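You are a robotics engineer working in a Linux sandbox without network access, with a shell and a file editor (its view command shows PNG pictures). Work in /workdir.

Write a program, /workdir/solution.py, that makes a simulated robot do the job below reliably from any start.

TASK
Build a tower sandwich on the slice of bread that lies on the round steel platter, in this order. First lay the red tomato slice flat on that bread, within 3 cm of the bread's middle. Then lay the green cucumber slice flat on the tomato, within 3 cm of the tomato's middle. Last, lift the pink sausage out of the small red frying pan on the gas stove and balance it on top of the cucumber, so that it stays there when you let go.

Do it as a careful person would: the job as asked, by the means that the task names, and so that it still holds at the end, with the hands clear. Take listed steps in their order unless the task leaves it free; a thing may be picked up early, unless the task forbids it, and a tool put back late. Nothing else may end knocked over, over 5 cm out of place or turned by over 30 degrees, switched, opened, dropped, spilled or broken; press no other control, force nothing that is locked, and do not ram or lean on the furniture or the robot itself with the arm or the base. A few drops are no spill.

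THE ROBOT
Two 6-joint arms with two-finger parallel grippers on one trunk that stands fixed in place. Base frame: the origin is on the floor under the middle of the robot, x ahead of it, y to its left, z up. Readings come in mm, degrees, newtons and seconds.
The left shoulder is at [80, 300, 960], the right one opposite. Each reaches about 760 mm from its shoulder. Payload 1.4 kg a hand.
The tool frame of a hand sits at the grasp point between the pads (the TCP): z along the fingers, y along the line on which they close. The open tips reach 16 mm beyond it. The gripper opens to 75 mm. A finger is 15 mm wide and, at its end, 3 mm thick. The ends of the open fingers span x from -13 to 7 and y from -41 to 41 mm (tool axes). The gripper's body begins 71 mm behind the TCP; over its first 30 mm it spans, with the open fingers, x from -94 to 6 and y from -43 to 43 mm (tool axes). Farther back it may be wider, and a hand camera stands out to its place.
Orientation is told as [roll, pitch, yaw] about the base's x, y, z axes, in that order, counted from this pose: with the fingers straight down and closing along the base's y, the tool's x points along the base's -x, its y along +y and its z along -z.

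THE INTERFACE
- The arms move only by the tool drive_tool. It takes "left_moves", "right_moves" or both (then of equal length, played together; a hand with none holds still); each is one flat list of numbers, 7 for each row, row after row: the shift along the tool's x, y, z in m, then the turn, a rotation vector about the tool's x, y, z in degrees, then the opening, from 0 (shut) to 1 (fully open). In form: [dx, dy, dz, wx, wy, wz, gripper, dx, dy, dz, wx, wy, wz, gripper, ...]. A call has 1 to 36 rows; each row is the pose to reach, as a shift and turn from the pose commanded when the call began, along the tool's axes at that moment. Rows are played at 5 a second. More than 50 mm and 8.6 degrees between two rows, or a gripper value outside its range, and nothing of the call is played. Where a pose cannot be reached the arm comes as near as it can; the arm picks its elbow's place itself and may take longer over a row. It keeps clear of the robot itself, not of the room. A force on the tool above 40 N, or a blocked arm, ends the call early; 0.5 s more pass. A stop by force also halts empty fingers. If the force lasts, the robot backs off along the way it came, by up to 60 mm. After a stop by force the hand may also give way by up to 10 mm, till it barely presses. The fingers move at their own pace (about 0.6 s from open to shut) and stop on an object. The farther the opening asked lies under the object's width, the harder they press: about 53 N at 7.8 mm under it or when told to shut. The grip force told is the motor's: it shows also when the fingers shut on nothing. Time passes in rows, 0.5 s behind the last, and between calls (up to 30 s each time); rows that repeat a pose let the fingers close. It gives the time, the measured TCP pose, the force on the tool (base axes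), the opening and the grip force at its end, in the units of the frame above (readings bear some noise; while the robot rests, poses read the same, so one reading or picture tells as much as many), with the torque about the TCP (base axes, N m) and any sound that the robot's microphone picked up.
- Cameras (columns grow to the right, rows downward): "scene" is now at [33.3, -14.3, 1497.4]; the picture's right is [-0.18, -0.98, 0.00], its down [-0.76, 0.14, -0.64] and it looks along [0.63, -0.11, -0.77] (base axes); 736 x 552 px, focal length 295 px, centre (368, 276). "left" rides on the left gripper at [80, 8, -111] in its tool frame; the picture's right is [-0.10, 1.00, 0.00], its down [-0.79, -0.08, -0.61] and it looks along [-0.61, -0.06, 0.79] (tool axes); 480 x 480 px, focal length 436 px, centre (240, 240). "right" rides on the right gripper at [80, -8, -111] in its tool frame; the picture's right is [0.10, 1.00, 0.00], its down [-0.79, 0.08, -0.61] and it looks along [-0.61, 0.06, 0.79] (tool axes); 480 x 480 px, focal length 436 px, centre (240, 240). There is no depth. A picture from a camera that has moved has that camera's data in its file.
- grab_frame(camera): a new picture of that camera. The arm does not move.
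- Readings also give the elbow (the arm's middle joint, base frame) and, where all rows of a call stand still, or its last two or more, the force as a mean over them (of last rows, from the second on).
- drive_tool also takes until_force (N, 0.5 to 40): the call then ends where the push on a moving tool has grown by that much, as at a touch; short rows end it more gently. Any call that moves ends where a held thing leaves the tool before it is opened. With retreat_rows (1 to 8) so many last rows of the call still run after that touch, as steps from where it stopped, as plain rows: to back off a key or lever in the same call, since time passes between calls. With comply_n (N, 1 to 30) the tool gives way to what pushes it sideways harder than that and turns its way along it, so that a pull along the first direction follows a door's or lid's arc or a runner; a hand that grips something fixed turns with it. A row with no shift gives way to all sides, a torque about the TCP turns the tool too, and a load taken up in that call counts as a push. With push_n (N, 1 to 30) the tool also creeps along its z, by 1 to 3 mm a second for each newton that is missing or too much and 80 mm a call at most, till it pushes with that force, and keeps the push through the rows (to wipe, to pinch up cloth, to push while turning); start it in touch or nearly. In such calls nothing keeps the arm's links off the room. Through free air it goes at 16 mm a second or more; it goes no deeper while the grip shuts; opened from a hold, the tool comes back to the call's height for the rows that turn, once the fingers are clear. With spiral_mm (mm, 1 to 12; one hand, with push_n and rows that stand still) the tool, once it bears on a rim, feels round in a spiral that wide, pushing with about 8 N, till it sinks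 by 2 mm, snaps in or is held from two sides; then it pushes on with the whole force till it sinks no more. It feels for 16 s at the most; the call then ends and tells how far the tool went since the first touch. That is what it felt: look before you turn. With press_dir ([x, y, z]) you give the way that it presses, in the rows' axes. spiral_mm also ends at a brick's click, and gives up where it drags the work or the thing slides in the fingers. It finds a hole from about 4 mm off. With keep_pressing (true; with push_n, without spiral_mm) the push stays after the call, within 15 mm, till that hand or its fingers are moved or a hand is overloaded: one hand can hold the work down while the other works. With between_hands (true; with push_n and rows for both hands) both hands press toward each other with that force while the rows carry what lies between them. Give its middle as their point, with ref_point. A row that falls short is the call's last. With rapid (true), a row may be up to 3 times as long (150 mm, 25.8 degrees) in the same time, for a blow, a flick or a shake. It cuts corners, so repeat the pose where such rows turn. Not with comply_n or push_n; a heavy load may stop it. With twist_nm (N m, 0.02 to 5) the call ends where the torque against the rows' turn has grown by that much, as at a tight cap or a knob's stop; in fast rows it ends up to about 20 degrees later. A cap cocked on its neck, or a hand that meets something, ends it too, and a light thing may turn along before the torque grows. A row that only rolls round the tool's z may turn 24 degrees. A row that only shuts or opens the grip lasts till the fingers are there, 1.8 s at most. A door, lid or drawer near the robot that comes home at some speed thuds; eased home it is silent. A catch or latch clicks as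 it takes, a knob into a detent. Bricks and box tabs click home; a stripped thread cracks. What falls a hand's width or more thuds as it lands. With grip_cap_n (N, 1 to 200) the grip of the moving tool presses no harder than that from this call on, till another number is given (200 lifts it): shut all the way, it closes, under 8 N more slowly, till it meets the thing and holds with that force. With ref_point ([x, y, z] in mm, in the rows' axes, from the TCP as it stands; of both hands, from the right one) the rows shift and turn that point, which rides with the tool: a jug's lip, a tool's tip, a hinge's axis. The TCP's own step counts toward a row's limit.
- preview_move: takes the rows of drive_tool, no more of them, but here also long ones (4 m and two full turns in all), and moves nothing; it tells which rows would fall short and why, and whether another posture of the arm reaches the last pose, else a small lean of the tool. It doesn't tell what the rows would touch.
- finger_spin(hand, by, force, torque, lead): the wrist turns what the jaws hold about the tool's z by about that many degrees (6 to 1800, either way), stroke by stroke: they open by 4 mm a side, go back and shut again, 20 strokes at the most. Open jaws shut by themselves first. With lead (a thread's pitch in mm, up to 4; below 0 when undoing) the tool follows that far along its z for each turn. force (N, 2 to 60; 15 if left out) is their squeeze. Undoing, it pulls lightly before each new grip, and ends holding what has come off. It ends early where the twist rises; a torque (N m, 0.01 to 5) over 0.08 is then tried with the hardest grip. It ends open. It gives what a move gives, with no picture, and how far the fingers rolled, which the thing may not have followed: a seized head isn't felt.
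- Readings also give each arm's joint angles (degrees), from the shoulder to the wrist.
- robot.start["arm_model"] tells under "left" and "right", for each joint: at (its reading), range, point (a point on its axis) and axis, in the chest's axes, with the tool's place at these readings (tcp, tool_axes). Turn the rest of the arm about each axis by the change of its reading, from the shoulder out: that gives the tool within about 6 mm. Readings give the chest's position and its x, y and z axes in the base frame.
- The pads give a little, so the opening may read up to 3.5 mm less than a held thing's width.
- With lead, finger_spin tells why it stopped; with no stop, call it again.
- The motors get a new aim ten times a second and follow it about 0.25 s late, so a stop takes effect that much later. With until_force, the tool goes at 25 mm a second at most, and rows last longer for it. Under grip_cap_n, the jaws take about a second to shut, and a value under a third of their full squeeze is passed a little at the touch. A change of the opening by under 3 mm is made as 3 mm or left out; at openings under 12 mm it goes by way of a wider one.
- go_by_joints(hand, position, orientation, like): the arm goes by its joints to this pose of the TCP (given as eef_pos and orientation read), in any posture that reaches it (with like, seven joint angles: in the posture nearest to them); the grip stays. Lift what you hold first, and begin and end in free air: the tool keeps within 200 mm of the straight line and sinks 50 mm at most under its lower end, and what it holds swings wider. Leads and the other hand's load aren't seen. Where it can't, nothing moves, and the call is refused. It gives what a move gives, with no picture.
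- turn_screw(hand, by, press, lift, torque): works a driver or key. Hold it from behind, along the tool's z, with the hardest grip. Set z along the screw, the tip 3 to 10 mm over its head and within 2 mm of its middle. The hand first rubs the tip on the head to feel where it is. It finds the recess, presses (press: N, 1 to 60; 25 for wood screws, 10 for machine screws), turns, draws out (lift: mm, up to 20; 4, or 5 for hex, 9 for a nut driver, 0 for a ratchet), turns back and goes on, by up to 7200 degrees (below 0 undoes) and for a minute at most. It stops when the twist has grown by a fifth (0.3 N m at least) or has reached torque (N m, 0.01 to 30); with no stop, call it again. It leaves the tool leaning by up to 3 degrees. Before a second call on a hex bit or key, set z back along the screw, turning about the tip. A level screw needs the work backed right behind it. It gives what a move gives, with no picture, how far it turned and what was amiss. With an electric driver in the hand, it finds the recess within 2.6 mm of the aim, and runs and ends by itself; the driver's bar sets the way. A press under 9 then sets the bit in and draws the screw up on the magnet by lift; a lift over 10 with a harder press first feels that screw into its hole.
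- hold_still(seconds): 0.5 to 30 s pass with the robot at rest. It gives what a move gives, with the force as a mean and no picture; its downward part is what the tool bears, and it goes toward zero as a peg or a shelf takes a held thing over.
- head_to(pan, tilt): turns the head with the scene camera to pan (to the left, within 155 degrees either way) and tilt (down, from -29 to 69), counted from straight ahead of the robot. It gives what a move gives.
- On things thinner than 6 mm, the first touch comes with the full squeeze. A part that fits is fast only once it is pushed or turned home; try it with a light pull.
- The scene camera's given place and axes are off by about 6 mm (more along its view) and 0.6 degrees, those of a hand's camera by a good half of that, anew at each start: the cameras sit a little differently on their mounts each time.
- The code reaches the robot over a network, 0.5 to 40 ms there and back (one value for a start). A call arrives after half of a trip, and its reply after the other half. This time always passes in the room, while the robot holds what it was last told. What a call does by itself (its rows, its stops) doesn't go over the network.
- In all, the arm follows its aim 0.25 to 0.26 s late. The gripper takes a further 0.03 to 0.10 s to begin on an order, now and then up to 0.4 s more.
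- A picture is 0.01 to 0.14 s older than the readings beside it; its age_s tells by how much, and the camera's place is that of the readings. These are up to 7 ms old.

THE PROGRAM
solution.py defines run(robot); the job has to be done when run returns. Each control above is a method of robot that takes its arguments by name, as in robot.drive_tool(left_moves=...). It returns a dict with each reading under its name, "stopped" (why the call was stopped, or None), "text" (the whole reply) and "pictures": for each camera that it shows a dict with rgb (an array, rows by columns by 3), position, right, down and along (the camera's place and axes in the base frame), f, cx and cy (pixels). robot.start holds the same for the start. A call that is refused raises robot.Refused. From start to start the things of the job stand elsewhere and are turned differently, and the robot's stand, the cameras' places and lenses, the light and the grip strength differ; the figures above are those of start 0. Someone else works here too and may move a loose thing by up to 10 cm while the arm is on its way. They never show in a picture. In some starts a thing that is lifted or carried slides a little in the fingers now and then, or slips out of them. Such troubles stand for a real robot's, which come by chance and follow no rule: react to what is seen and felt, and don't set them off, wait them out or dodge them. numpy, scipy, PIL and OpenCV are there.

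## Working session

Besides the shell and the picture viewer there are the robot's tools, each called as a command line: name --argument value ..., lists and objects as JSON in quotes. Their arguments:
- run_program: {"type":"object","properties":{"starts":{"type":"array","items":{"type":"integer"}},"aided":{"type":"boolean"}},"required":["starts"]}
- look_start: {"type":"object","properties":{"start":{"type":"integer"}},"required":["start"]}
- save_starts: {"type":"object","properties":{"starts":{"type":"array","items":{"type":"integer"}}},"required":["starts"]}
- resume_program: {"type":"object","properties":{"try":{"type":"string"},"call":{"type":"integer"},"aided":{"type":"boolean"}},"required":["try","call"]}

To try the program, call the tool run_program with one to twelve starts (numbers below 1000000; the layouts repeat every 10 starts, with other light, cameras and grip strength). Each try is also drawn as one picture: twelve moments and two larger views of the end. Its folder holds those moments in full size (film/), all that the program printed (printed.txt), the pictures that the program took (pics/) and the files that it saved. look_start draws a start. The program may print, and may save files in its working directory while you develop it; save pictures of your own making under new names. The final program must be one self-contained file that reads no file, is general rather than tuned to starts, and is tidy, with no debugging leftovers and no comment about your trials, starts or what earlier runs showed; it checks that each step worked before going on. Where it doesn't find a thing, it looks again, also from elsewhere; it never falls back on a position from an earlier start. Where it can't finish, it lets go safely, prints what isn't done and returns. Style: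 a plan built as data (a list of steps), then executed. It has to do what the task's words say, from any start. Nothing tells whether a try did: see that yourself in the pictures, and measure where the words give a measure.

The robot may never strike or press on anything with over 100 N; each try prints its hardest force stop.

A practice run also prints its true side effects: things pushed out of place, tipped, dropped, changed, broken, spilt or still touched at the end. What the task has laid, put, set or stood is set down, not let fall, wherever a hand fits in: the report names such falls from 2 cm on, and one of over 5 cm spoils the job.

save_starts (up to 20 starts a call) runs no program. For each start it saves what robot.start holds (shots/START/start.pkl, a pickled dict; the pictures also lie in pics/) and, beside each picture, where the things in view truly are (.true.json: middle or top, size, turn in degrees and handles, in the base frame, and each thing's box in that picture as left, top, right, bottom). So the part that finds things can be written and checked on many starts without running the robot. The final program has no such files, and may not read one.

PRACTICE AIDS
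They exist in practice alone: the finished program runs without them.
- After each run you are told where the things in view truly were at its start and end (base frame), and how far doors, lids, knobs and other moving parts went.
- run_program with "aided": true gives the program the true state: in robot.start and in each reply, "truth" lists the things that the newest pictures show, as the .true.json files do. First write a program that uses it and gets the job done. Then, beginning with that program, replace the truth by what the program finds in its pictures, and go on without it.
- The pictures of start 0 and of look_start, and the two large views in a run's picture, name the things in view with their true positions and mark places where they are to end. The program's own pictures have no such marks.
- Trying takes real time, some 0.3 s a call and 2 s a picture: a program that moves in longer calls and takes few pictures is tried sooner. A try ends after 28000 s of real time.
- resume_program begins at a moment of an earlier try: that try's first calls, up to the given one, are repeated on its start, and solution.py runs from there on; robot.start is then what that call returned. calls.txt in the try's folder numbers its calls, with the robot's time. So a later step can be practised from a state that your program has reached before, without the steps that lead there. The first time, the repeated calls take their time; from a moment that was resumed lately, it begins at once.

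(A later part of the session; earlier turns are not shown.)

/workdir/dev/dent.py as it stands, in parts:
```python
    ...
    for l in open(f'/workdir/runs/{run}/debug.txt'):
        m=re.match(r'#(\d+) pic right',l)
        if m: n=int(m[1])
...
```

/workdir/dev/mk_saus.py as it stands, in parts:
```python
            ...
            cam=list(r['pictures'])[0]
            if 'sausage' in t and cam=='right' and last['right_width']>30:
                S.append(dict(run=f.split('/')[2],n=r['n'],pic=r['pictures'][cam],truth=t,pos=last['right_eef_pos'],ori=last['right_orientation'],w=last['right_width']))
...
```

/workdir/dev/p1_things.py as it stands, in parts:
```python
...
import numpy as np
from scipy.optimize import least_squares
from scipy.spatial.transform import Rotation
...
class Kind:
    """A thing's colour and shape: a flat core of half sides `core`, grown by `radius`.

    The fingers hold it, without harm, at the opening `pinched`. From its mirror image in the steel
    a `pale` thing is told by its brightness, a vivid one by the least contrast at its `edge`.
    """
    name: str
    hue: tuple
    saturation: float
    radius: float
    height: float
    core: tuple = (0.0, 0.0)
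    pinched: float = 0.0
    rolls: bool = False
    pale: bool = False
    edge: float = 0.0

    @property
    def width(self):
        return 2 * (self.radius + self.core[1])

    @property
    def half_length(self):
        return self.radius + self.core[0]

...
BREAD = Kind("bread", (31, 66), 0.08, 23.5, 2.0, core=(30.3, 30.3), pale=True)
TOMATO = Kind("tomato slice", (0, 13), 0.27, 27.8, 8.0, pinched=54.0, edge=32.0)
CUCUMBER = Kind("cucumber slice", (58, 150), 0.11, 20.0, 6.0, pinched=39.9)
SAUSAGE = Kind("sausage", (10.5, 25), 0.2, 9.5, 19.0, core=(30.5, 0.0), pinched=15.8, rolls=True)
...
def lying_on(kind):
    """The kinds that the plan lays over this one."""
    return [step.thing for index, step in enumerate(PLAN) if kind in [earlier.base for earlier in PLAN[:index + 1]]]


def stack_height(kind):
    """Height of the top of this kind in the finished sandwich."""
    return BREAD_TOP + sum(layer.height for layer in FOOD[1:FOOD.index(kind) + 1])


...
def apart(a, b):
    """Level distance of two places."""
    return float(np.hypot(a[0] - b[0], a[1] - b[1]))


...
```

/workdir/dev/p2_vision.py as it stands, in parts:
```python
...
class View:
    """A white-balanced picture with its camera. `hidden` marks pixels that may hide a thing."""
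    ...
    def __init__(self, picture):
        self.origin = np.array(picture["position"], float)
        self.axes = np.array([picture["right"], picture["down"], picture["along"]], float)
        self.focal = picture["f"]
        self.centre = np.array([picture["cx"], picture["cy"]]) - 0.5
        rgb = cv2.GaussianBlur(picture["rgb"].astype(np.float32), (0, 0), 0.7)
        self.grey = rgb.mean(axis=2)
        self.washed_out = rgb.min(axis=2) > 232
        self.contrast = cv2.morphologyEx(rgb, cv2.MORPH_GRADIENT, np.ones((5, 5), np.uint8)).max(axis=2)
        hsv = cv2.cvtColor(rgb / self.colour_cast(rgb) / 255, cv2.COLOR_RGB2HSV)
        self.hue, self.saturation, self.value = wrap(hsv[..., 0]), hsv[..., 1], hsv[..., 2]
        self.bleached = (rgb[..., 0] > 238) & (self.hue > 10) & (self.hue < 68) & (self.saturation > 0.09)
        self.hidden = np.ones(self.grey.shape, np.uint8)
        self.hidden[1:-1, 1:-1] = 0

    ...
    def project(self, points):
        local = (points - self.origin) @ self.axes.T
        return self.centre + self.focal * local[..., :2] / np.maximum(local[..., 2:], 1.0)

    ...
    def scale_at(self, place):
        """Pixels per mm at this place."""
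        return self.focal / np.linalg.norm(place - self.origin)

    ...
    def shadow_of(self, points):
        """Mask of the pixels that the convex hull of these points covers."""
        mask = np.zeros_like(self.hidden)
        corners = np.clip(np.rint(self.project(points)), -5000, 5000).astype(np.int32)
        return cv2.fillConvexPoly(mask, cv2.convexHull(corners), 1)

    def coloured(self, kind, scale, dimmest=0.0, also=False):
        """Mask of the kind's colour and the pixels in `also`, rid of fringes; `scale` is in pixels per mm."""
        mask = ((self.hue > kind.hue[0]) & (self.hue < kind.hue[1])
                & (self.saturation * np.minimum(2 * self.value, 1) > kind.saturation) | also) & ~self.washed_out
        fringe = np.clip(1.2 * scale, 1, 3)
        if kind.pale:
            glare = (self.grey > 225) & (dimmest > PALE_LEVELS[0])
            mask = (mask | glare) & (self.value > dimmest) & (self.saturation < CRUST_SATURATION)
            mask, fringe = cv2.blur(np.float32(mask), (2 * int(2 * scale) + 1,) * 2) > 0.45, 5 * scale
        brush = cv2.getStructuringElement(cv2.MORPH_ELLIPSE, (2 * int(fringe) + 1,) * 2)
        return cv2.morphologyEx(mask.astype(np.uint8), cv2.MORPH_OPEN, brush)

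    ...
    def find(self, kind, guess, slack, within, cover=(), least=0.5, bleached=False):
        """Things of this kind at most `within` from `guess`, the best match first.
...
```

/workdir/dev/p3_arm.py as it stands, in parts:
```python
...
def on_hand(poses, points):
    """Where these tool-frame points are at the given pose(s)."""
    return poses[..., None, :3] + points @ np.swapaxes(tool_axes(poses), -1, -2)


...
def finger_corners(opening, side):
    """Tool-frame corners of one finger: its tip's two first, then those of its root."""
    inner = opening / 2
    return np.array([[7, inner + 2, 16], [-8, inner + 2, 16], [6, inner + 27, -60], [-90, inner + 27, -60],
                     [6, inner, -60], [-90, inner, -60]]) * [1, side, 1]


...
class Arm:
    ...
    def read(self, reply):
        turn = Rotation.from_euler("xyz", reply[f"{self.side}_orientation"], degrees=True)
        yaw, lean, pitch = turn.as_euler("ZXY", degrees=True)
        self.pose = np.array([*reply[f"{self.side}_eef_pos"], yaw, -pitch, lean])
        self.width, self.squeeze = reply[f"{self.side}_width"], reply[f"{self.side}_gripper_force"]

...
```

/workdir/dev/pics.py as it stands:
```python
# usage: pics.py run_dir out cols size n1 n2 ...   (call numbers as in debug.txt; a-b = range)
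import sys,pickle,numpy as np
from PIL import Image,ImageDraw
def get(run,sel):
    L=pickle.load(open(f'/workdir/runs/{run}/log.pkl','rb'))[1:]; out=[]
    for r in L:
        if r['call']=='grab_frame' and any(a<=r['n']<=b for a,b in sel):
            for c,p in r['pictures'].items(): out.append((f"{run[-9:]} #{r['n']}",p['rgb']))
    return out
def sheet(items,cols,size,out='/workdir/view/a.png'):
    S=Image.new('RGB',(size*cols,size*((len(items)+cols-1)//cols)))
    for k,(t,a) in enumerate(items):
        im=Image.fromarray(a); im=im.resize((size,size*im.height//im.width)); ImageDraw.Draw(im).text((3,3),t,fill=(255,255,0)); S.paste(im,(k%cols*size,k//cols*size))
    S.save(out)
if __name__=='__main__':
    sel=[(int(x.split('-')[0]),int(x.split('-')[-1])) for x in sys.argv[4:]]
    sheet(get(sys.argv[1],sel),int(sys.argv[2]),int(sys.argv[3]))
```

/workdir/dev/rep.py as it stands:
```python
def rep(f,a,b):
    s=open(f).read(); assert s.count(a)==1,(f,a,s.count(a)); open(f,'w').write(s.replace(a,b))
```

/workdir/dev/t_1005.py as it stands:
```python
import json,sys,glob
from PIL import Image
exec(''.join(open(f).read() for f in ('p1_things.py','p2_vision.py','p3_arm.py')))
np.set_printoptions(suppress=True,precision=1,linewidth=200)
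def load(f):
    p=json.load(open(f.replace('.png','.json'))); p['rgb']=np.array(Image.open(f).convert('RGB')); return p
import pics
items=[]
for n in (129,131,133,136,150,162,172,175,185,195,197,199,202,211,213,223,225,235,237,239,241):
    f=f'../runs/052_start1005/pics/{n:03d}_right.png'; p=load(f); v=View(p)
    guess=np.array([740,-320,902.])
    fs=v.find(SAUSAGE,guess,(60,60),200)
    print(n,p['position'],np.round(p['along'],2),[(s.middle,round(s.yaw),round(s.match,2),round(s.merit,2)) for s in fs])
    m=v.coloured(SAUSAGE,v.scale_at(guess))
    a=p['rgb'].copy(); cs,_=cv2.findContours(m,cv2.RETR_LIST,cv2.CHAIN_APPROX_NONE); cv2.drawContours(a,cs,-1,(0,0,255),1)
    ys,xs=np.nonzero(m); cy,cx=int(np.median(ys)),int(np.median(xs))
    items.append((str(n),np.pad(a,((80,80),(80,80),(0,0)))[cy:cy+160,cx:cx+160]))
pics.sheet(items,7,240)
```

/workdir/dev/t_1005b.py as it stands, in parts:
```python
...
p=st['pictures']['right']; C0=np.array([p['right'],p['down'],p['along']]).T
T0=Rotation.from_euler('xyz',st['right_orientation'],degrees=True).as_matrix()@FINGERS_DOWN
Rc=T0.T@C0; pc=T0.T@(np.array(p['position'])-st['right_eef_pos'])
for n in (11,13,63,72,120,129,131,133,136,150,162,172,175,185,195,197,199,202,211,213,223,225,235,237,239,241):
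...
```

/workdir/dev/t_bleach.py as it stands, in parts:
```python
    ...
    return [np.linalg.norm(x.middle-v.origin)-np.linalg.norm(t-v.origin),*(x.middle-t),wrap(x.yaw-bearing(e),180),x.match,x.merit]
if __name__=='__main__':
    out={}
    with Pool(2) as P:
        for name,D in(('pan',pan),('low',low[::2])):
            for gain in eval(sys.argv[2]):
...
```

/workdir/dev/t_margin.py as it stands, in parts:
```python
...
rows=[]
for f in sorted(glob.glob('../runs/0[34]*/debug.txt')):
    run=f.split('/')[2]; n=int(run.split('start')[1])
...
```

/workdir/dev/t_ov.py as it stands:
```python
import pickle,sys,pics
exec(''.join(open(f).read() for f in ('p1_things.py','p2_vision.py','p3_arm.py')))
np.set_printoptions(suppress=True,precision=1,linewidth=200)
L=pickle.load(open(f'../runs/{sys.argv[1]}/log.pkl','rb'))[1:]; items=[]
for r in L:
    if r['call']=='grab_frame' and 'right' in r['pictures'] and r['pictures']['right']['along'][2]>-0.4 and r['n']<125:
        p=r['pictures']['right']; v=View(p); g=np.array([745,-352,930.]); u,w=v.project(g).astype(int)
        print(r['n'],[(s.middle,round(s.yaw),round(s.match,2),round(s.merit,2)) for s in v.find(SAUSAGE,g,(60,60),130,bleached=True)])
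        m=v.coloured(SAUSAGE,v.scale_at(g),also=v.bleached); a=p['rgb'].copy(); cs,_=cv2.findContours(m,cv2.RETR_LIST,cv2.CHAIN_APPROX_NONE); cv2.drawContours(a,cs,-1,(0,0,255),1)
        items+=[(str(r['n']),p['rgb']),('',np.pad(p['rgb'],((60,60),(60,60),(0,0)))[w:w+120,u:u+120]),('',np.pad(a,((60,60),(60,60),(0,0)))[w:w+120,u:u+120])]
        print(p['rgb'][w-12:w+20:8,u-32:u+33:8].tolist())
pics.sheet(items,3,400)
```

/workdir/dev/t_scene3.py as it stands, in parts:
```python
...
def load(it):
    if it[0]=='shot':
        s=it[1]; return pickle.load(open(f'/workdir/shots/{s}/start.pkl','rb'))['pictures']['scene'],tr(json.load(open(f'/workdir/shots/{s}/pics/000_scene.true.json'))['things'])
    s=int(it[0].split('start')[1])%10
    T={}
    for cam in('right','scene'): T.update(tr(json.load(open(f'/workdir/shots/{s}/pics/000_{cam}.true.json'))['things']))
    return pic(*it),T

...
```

View /workdir/view/a.png

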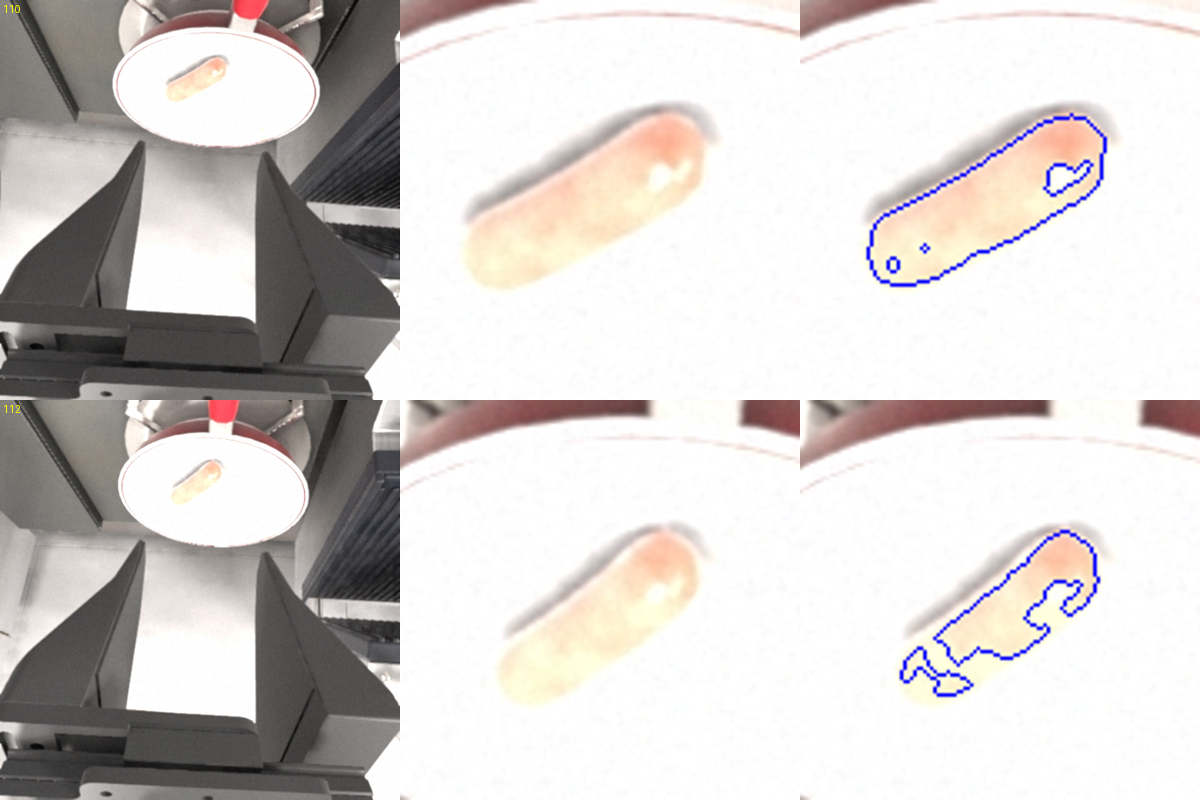

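```bash
cd /workdir/dev; python3 - <<'E'
from rep import rep
rep('p2_vision.py','''        self.bleached = (rgb[..., 0] > 238) & (self.hue > 10) & (self.hue < 68) & (self.saturation > 0.09)
''','''        self.bleached = ((rgb[..., 0] > np.maximum(238, rgb[..., 2] + 14))
                         & (self.hue > 10) & (self.hue < 120) & (self.saturation > 0.05))
''')
rep('p2_vision.py','''        mask = ((self.hue > kind.hue[0]) & (self.hue < kind.hue[1])
                & (self.saturation * np.minimum(2 * self.value, 1) > kind.saturation) | also) & ~self.washed_out
''','''        mask = also | ((self.hue > kind.hue[0]) & (self.hue < kind.hue[1]) & ~self.washed_out
                       & (self.saturation * np.minimum(2 * self.value, 1) > kind.saturation))
''')
rep('t_bleach.py',"(('pan',pan),('low',low[::2]))","(('pan',[s for s in pan if s['run']!='045_start473']),)")
rep('t_1005.py',"200)\n    print","200,bleached=True)\n    print")
E
python3 t_ov.py 061_start1005 | grep -v '^\[\[\['; python3 t_bleach.py new "(1.0,1.15,1.3,1.5,1.7)"; python3 t_1005.py | cut -c40-130
```

```text
110 [(array([ 742.5, -357.4,  933.4]), 138, np.float64(1.0), np.float64(0.9))]
112 [(array([ 744.9, -354.3,  936.3]), 137, np.float64(1.0), np.float64(0.89))]
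pan 1.0 found 207 / 207 range [-25.1 -15.6  -7.4   3.1   9.3] yaw [1.3 6.  7.5] merit [86.1 88.6]
pan 1.15 found 207 / 207 range [-26.2 -17.3  -6.8   3.6  10.5] yaw [ 1.2  6.2 10.4] merit [85.3 88.1]
pan 1.3 found 207 / 207 range [-22.  -17.7  -8.2   3.2  10.9] yaw [ 1.4  5.8 10.9] merit [82.6 88.3]
pan 1.5 found 205 / 207 range [-19.4 -15.8  -5.9  24.6  61.8] yaw [ 1.8  9.4 21.3] merit [55.5 87.6]
pan 1.7 found 161 / 207 range [-18.2 -13.   -0.1  48.8  85.5] yaw [ 3.8 33.8 61.3] merit [16.  77.5]
-0.2] [(array([ 748.4, -355.5,  946. ]), 138, np.float64(1.0), np.float64(0.9))]
-0.2] [(array([ 745.5, -361.7,  929.4]), 137, np.float64(1.0), np.float64(0.87)), (array([ 
-0.2] [(array([ 747.7, -357.4,  932.2]), 137, np.float64(1.0), np.float64(0.88))]
-0.2] [(array([ 740.4, -351.2,  941.1]), 134, np.float64(0.94), np.float64(0.83)), (array([
-0.2] [(array([ 760.4, -358.3, 1005.6]), 139, np.float64(1.0), np.float64(0.9)), (array([ 7
-0.2] [(array([ 748.5, -355.3,  947.5]), 138, np.float64(1.0), np.float64(0.92)), (array([ 
-0.2] [(array([ 746.4, -355.6,  951.6]), 138, np.float64(1.0), np.float64(0.88)), (array([ 
-0.2] [(array([ 751.2, -362.9,  932.2]), 137, np.float64(1.0), np.float64(0.88))]
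-0.2] [(array([ 747.3, -356.1,  954.9]), 139, np.float64(1.0), np.float64(0.9)), (array([ 7
-0.2] [(array([ 748.9, -354.7,  940.9]), 138, np.float64(1.0), np.float64(0.9))]
-0.2] [(array([ 745.8, -361.4,  930.7]), 139, np.float64(1.0), np.float64(0.87)), (array([ 
-0.2] [(array([ 744.2, -350.8,  934.3]), 137, np.float64(1.0), np.float64(0.89)), (array([ 
-0.2] [(array([ 743.4, -354.2,  929.8]), 137, np.float64(1.0), np.float64(0.92))]
-0.2] [(array([ 751.8, -356.5,  965.3]), 139, np.float64(1.0), np.float64(0.9)), (array([ 8
-0.2] [(array([ 744.5, -361. ,  927.6]), 138, np.float64(1.0), np.float64(0.87)), (array([ 
-0.2] [(array([ 749.5, -355.5,  943.3]), 138, np.float64(1.0), np.float64(0.9))]
-0.2] [(array([ 746.9, -361.2,  930. ]), 138, np.float64(1.0), np.float64(0.87)), (array([ 
-0.2] [(array([ 745.4, -354.8,  932.5]), 137, np.float64(1.0), np.float64(0.9))]
-0.2] [(array([ 747.4, -361.2,  928.3]), 138, np.float64(1.0), np.float64(0.88))]
-0.2] [(array([ 744.1, -350.8,  934.5]), 137, np.float64(1.0), np.float64(0.91)), (array([ 
-0.2] [(array([ 742. , -356.7,  930. ]), 135, np.float64(1.0), np.float64(0.89)), (array([ 
```

```bash
cd /workdir/dev; python3 - <<'E'
import glob,numpy as np,pics,json
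from PIL import Image
exec(''.join(open(f).read() for f in ('p1_things.py','p2_vision.py','p3_arm.py')))
np.set_printoptions(suppress=True,precision=1,linewidth=200)
seen={}
for d in glob.glob('../shots/*')+glob.glob('../runs/*_start*'):
    n=int(d.split('start')[-1].split('/')[-1])
    try: seen[n]=[np.array(Image.open(f'{d}/pics/000_{c}.png').convert('RGB')).mean() for c in('scene','right','left')]
    except FileNotFoundError: pass
A=np.array(list(seen.values())); print(len(A)); print(np.percentile(A,[0,2,10,50,90,98,100],axis=0)); print(np.array([seen[1005],seen[1002]]))
for c in range(3): print([ (n,round(v[c])) for n,v in sorted(seen.items(),key=lambda x:-x[1][c])[:6]],[ (n,round(v[c])) for n,v in sorted(seen.items(),key=lambda x:x[1][c])[:4]])
items=[]
for f in sorted(glob.glob('../runs/052_start1002/pics/*_scene.png'))[1:5]:
    p=json.load(open(f.replace('.png','.json'))); p['rgb']=np.array(Image.open(f).convert('RGB')); v=View(p); u,w=v.project(np.array([320,-220,817.])).astype(int)
    items.append((f[-13:],p['rgb'][w-40:w+40,u-40:u+40])); print(p['rgb'][w-6:w+7:4,u-6:u+7:4].tolist())
pics.sheet(items,4,320)
E
```

```text
225
[[ 80.2  80.5  73.7]
 [ 95.4  84.9  84.1]
 [101.5  91.1  91.3]
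 [114.6 104.4 104.8]
 [132.9 119.9 125.5]
 [148.7 128.4 133.9]
 [159.7 147.2 139.1]]
[[106.1 145.7  95.4]
 [151.6 109.  121. ]]
[(333, 160), (451, 152), (1002, 152), (332, 150), (18, 149), (330, 148)] [(586, 80), (368, 91), (401, 91), (378, 91)]
[(113, 147), (1005, 146), (615, 139), (102, 132), (6, 129), (321, 128)] [(300, 80), (574, 82), (497, 84), (17, 85)]
[(19, 139), (207, 139), (107, 138), (3, 134), (18, 134), (505, 134)] [(376, 74), (425, 79), (471, 81), (1000, 81)]
[[[255, 255, 229], [254, 255, 221], [253, 253, 215], [255, 255, 238]], [[255, 255, 244], [255, 255, 227], [254, 254, 217], [255, 254, 238]], [[172, 179, 160], [255, 255, 238], [255, 255, 240], [255, 255, 250]], [[255, 255, 248], [255, 255, 248], [255, 255, 255], [255, 255, 254]]]
[[[255, 255, 231], [254, 254, 223], [253, 253, 215], [254, 254, 237]], [[255, 255, 244], [254, 254, 228], [252, 252, 216], [255, 255, 239]], [[171, 177, 158], [255, 255, 239], [255, 255, 240], [255, 255, 253]], [[255, 253, 245], [255, 255, 248], [255, 255, 255], [255, 255, 255]]]
[[[253, 253, 227], [255, 255, 220], [255, 255, 229], [255, 255, 237]], [[255, 255, 229], [255, 254, 218], [253, 253, 215], [255, 255, 236]], [[21, 33, 1], [255, 255, 233], [255, 255, 238], [24, 35, 10]], [[255, 255, 251], [255, 255, 255], [255, 255, 255], [254, 254, 254]]]
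[[[255, 255, 239], [254, 254, 221], [254, 254, 221], [255, 255, 242]], [[255, 255, 242], [255, 255, 239], [252, 252, 225], [255, 255, 249]], [[46, 58, 31], [254, 255, 243], [255, 255, 250], [255, 255, 254]], [[255, 252, 247], [255, 255, 252], [18, 32, 4], [42, 51, 29]]]
```

View /workdir/view/a.png

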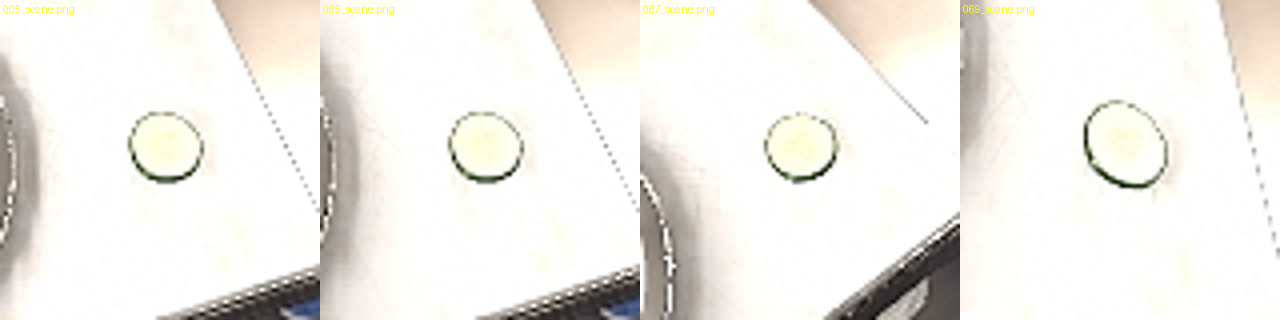

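```bash
cd /workdir/dev; cat > t_gain.py <<'E'
import pickle,sys,re,glob,numpy as np
from multiprocessing import Pool
exec(''.join(open(f).read() for f in ('p1_things.py','p2_vision.py','p3_arm.py')))
np.set_printoptions(suppress=True,precision=0,linewidth=200)
K={'tomato':TOMATO,'cucumber':CUCUMBER,'sausage':SAUSAGE,'bread':BREAD}
D=[]
for d in sorted(glob.glob('../runs/043*')+glob.glob('../runs/061*')+glob.glob('../runs/047*')):
    L={r['n']:r for r in pickle.load(open(d+'/log.pkl','rb'))[1:]}; n=None; stack=False
    for l in open(d+'/debug.txt'):
        m=re.match(r'#(\d+) pic right',l)
        if m: n=int(m.group(1)); stack=False
        m=re.match(r'sight (\w+)[a-z ]*\[(.*?)\]',l)
        if m:
            k=m.group(1); stack|=k=='bread'; mid=np.array(m.group(2).split(),float)
            if k=='sausage' and not stack: continue
            last=L[n-1]; D.append((k+('*' if stack else ''),d[8:],n,L[n]['pictures']['right'],mid,last['right_eef_pos'],last['right_orientation'],last['right_width']))
def one(a):
    i,gain=a; k,run,n,p,mid,pos,ori,w=D[i]; kind=K[k.strip('*')]
    p=dict(p); p['rgb']=np.clip(p['rgb']*gain,0,255).astype(np.uint8); v=View(p)
    yaw,lean,pitch=Rotation.from_euler('xyz',ori,degrees=True).as_euler('ZXY',degrees=True); pose=np.array([*pos,yaw,-pitch,lean])
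    for side in(-1,1): v.hidden|=v.shadow_of(on_hand(pose,finger_corners(w,side)))
    g=mid.copy()
    if '*' in k: g[2]=stack_height(kind)-kind.height/2
    f=[x for x in v.find(kind,g,(60,15 if '*' in k else 60),130,lying_on(kind)) if x.match>.7 or apart(x.middle,g)<50]
    return [apart(f[0].middle,mid),f[0].middle[2]-mid[2]] if f else [np.nan]*2
if __name__=='__main__':
    out={}
    with Pool(2) as P:
        for k in sorted({d[0] for d in D}):
            I=[i for i,d in enumerate(D) if d[0]==k][:60]; line=f'{k} n={len(I)}: '
            for gain in eval(sys.argv[1]):
                r=np.array(P.map(one,[(i,gain) for i in I])); ok=~np.isnan(r[:,0]); out[k,gain]=[(D[i][1],D[i][2],*x) for i,x in zip(I,r)]
                line+=f'| g{gain} miss {(~ok).sum()} xy{np.percentile(r[ok,0],[50,95,100])} '
            print(line,flush=True)
    pickle.dump(out,open('/tmp/gain.pkl','wb'))
E
time python3 t_gain.py "(0.7,1.2,1.4)"
```

```text
bread* n=60: | g0.7 miss 1 xy[ 0.  6. 15.] | g1.2 miss 1 xy[1. 2. 4.] | g1.4 miss 0 xy[ 1.  5. 13.] 
cucumber n=56: | g0.7 miss 1 xy[2. 3. 4.] | g1.2 miss 0 xy[ 1. 10. 18.] | g1.4 miss 1 xy[ 2. 15. 18.] 
cucumber* n=56: | g0.7 miss 2 xy[ 1.  2. 11.] | g1.2 miss 1 xy[ 1.  5. 10.] | g1.4 miss 8 xy[ 1.  8. 42.] 
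sausage* n=28: | g0.7 miss 0 xy[ 6. 10. 12.] | g1.2 miss 0 xy[ 5. 11. 12.] | g1.4 miss 0 xy[ 6. 39. 50.] 
tomato n=58: | g0.7 miss 1 xy[1. 2. 7.] | g1.2 miss 3 xy[ 0.  3. 14.] | g1.4 miss 5 xy[ 1.  8. 19.] 
tomato* n=60: | g0.7 miss 0 xy[0. 1. 2.] | g1.2 miss 0 xy[0. 1. 1.] | g1.4 miss 1 xy[1. 3. 4.] 
real	1m14.378s
user	2m22.973s
sys	0m0.778s
```

```bash
cd /workdir/dev; cat > t_gain2.py <<'E'
import sys; sys.argv=sys.argv[:1]+sys.argv[1:]
from t_gain import *
import pics
R=pickle.load(open('/tmp/gain.pkl','rb')); items=[]
for k,gain,lim in eval(sys.argv[1]):
    for run,n,e,dz in R[k,gain]:
        if not e<lim:
            d=next(d for d in D if d[:3]==(k,run,n)); p=dict(d[3]); p['rgb']=np.clip(p['rgb']*gain,0,255).astype(np.uint8); v=View(p); kind=K[k.strip('*')]
            m=v.coloured(kind,v.scale_at(d[4])); a=p['rgb'].copy(); cs,_=cv2.findContours(m,cv2.RETR_LIST,cv2.CHAIN_APPROX_NONE); cv2.drawContours(a,cs,-1,(0,0,255),1)
            u,w=v.project(d[4]).astype(int); items.append((f'{k[:3]} {run[-4:]} {n} g{gain} {e:.0f}',np.pad(a,((90,90),(90,90),(0,0)))[w:w+180,u:u+180]))
pics.sheet(items[:28],7,225); print(len(items))
E
python3 t_gain2.py "(('cucumber',1.2,7),('cucumber',1.4,9),('tomato',1.2,7),('tomato',1.4,9))"
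```

```text
27
```

View /workdir/view/a.png

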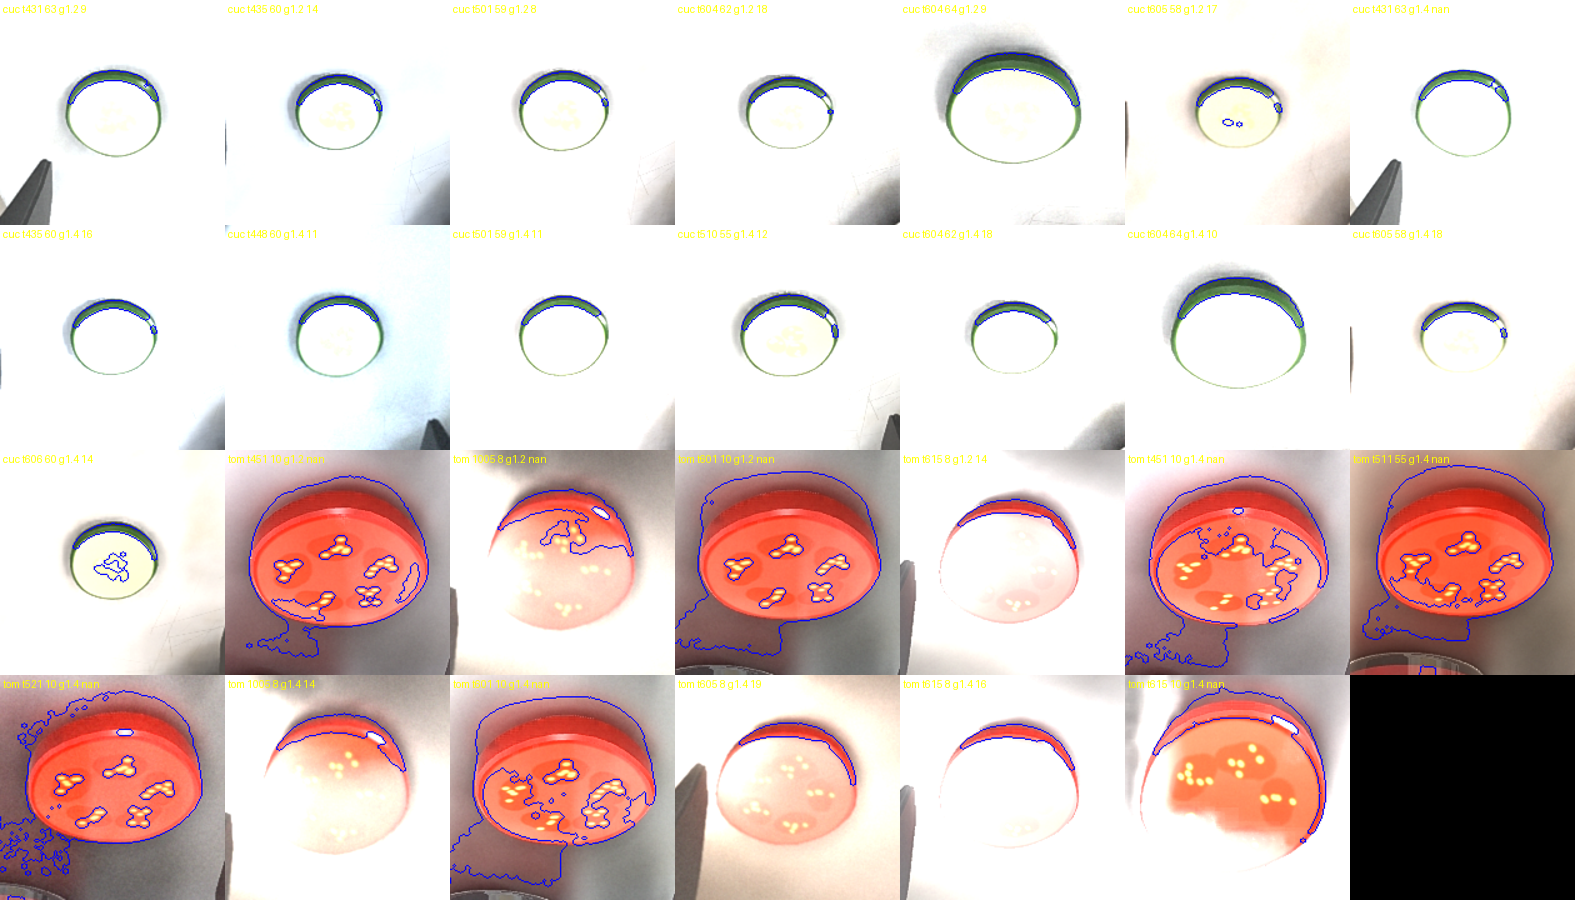

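```bash
cd /workdir/dev; cp p2_vision.py p2_061.txt; cp p1_things.py p1_061.txt; python3 - <<'E'
from rep import rep
rep('p1_things.py','''from scipy.optimize''','''from scipy.ndimage import binary_fill_holes
from scipy.optimize''')
rep('p1_things.py','''least contrast at its `edge`.
''','''least contrast at its `edge`.
    In a bright picture the flesh of a `skinned` thing may look white.
''')
rep('p1_things.py','''    pale: bool = False
''','''    pale: bool = False
    skinned: bool = False
''')
rep('p1_things.py','pinched=39.9)','pinched=39.9, skinned=True)')
rep('p2_vision.py','''        fringe = np.clip(1.2 * scale, 1, 3)
''','''        fringe = np.clip(1.2 * scale, 1, 3)
        if kind.skinned:
            skin = cv2.dilate(np.uint8(mask), np.ones((5, 5), np.uint8))
            mask |= (self.grey > 215) & (cv2.erode(np.uint8(binary_fill_holes(skin)), np.ones((5, 5), np.uint8)) > 0)
''')
rep('t_gain.py',"for k in sorted({d[0] for d in D}):","for k in (sys.argv[2:] or sorted({d[0] for d in D})):")
E
python3 t_gain.py "(0.7,1.0,1.2,1.4)" cucumber 'cucumber*'; cat t_scene3.py
```

```text
cucumber n=56: | g0.7 miss 1 xy[2. 3. 4.] | g1.0 miss 0 xy[0. 1. 5.] | g1.2 miss 0 xy[ 1. 10. 21.] | g1.4 miss 0 xy[ 1. 17. 68.] 
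cucumber* n=56: | g0.7 miss 2 xy[ 1.  2. 11.] | g1.0 miss 0 xy[0. 1. 2.] | g1.2 miss 1 xy[0. 2. 7.] | g1.4 miss 7 xy[ 1.  9. 40.] 
import os; os.environ['OMP_NUM_THREADS']=os.environ['OPENBLAS_NUM_THREADS']='1'
exec(open('/workdir/dev/off.py').read())
cv2.setNumThreads(1)
from multiprocessing import Pool
NM={BREAD:'slice of bread',TOMATO:'slice of tomato',CUCUMBER:'slice of cucumber',SAUSAGE:'sausage'}
def tr(things): return {t['name']:np.array(t['centre']) for t in things if not('bread' in t['name'] and (t['centre'][2]>900 or t['centre'][1]>150))}
def items():
    out=[('shot',s) for s in sorted(map(int,os.listdir('/workdir/shots')))]
    for d in sorted(glob.glob('/workdir/runs/0[2-9]*')):
        fs=sorted(glob.glob(d+'/pics/00[1-9]_scene.png'))
        out+=[(d.split('/')[-1],f.split('/')[-1][:-4]) for f in fs]
    return out
def load(it):
    if it[0]=='shot':
        s=it[1]; return pickle.load(open(f'/workdir/shots/{s}/start.pkl','rb'))['pictures']['scene'],tr(json.load(open(f'/workdir/shots/{s}/pics/000_scene.true.json'))['things'])
    s=int(it[0].split('start')[1])%10
    T={}
    for cam in('right','scene'): T.update(tr(json.load(open(f'/workdir/shots/{s}/pics/000_{cam}.true.json'))['things']))
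    return pic(*it),T

def test(it):
    p,T=load(it); v=View(p); X=T.get('slice of tomato'); out=[]
    for e in (0.,32.):
        object.__setattr__(TOMATO,'edge',e)
        a=Kitchen(np.array([60.,-300,0])).recognise(v,TOMATO,3)
        out.append(None if a is None else (round(apart(a.middle,X)) if X is not None else -1,round(float(a.match),2)))
    return it,out
if __name__=='__main__':
    res=Pool(2).map(test,items())
    for it,(a,b) in res:
        if (a is None)!=(b is None) or a and abs(a[0]-b[0])>3: print(it,a,b)
    print(len(res))
```

```bash
cd /workdir/dev; diff p1_061.txt p1_things.py; diff p2_061.txt p2_vision.py; ls; cat build.sh
```

```text
15a16
> from scipy.ndimage import binary_fill_holes
29a31
>     In a bright picture the flesh of a `skinned` thing may look white.
39a42
>     skinned: bool = False
62c65
< CUCUMBER = Kind("cucumber slice", (58, 150), 0.11, 20.0, 6.0, pinched=39.9)
---
> CUCUMBER = Kind("cucumber slice", (58, 150), 0.11, 20.0, 6.0, pinched=39.9, skinned=True)
102a103,105
>         if kind.skinned:
>             skin = cv2.dilate(np.uint8(mask), np.ones((5, 5), np.uint8))
>             mask |= (self.grey > 215) & (cv2.erode(np.uint8(binary_fill_holes(skin)), np.ones((5, 5), np.uint8)) > 0)
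a1.py
a2.py
above.py
base.py
build.sh
cal.py
cal2.py
cal3.py
carry.py
col.py
creep.py
data.py
dent.py
desc.py
e1.py
e2.py
e3.py
e4.py
e5.py
e6.py
elbow.pkl
elbow.py
ev.py
exp_close.py
exp_close2.py
faults.py
final_052.py
grips.py
grips2.py
harness.py
k1.py
k2.py
lag.py
m1.py
m2.py
m3.py
m4.py
m5.py
mk5.sh
mk_saus.py
mk_tom.py
mkf.sh
mkset.py
moved.py
near.py
off.py
old1
old2
p1_052.txt
p1_061.txt
p1_things.py
p2_052.txt
p2_061.txt
p2_bak.txt
p2_new.txt
p2_vision.py
p3_arm.py
p4_kitchen.py
p5_cook.py
pics.py
pics2.py
pin.py
pin2.py
pin3.py
pin4.py
pin5.py
pin6.py
rel.py
rel2.py
rep.py
res.py
roll.py
roll2.py
roll3.py
sheet.py
shifts.py
show.py
show_fit.py
show_side.py
side.py
slip.py
slip2.py
t_1005.py
t_1005b.py
t_all.py
t_all2.py
t_bleach.py
t_bread.py
t_bread2.py
t_bread3.py
t_cuc.py
t_depth.py
t_depth2.py
t_far.py
t_far2.py
t_fit.py
t_gain.py
t_gain2.py
t_gauge.py
t_guess.py
t_layer.py
t_margin.py
t_move.py
t_ov.py
t_plan.py
t_refl.py
t_rim.py
t_sat.py
t_scene.py
t_scene2.py
t_scene3.py
t_side.py
t_size.py
t_tom.py
t_tom2.py
tilt.py
tips.py
tr.py
tr2.py
v1.py
v2.py
#!/bin/sh
cd /workdir/dev
python3 - "$1" <<'P'
import sys,ast
src='\n\n\n'.join(open(p).read().strip('\n') for p in('p1_things.py','p2_vision.py','p3_arm.py','p4_kitchen.py','p5_cook.py'))+'\n'
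if sys.argv[1]!='final': src+=open('harness.py').read()
ast.parse(src); open('../solution.py','w').write(src); print(src.count('\n'),'lines')
P
```

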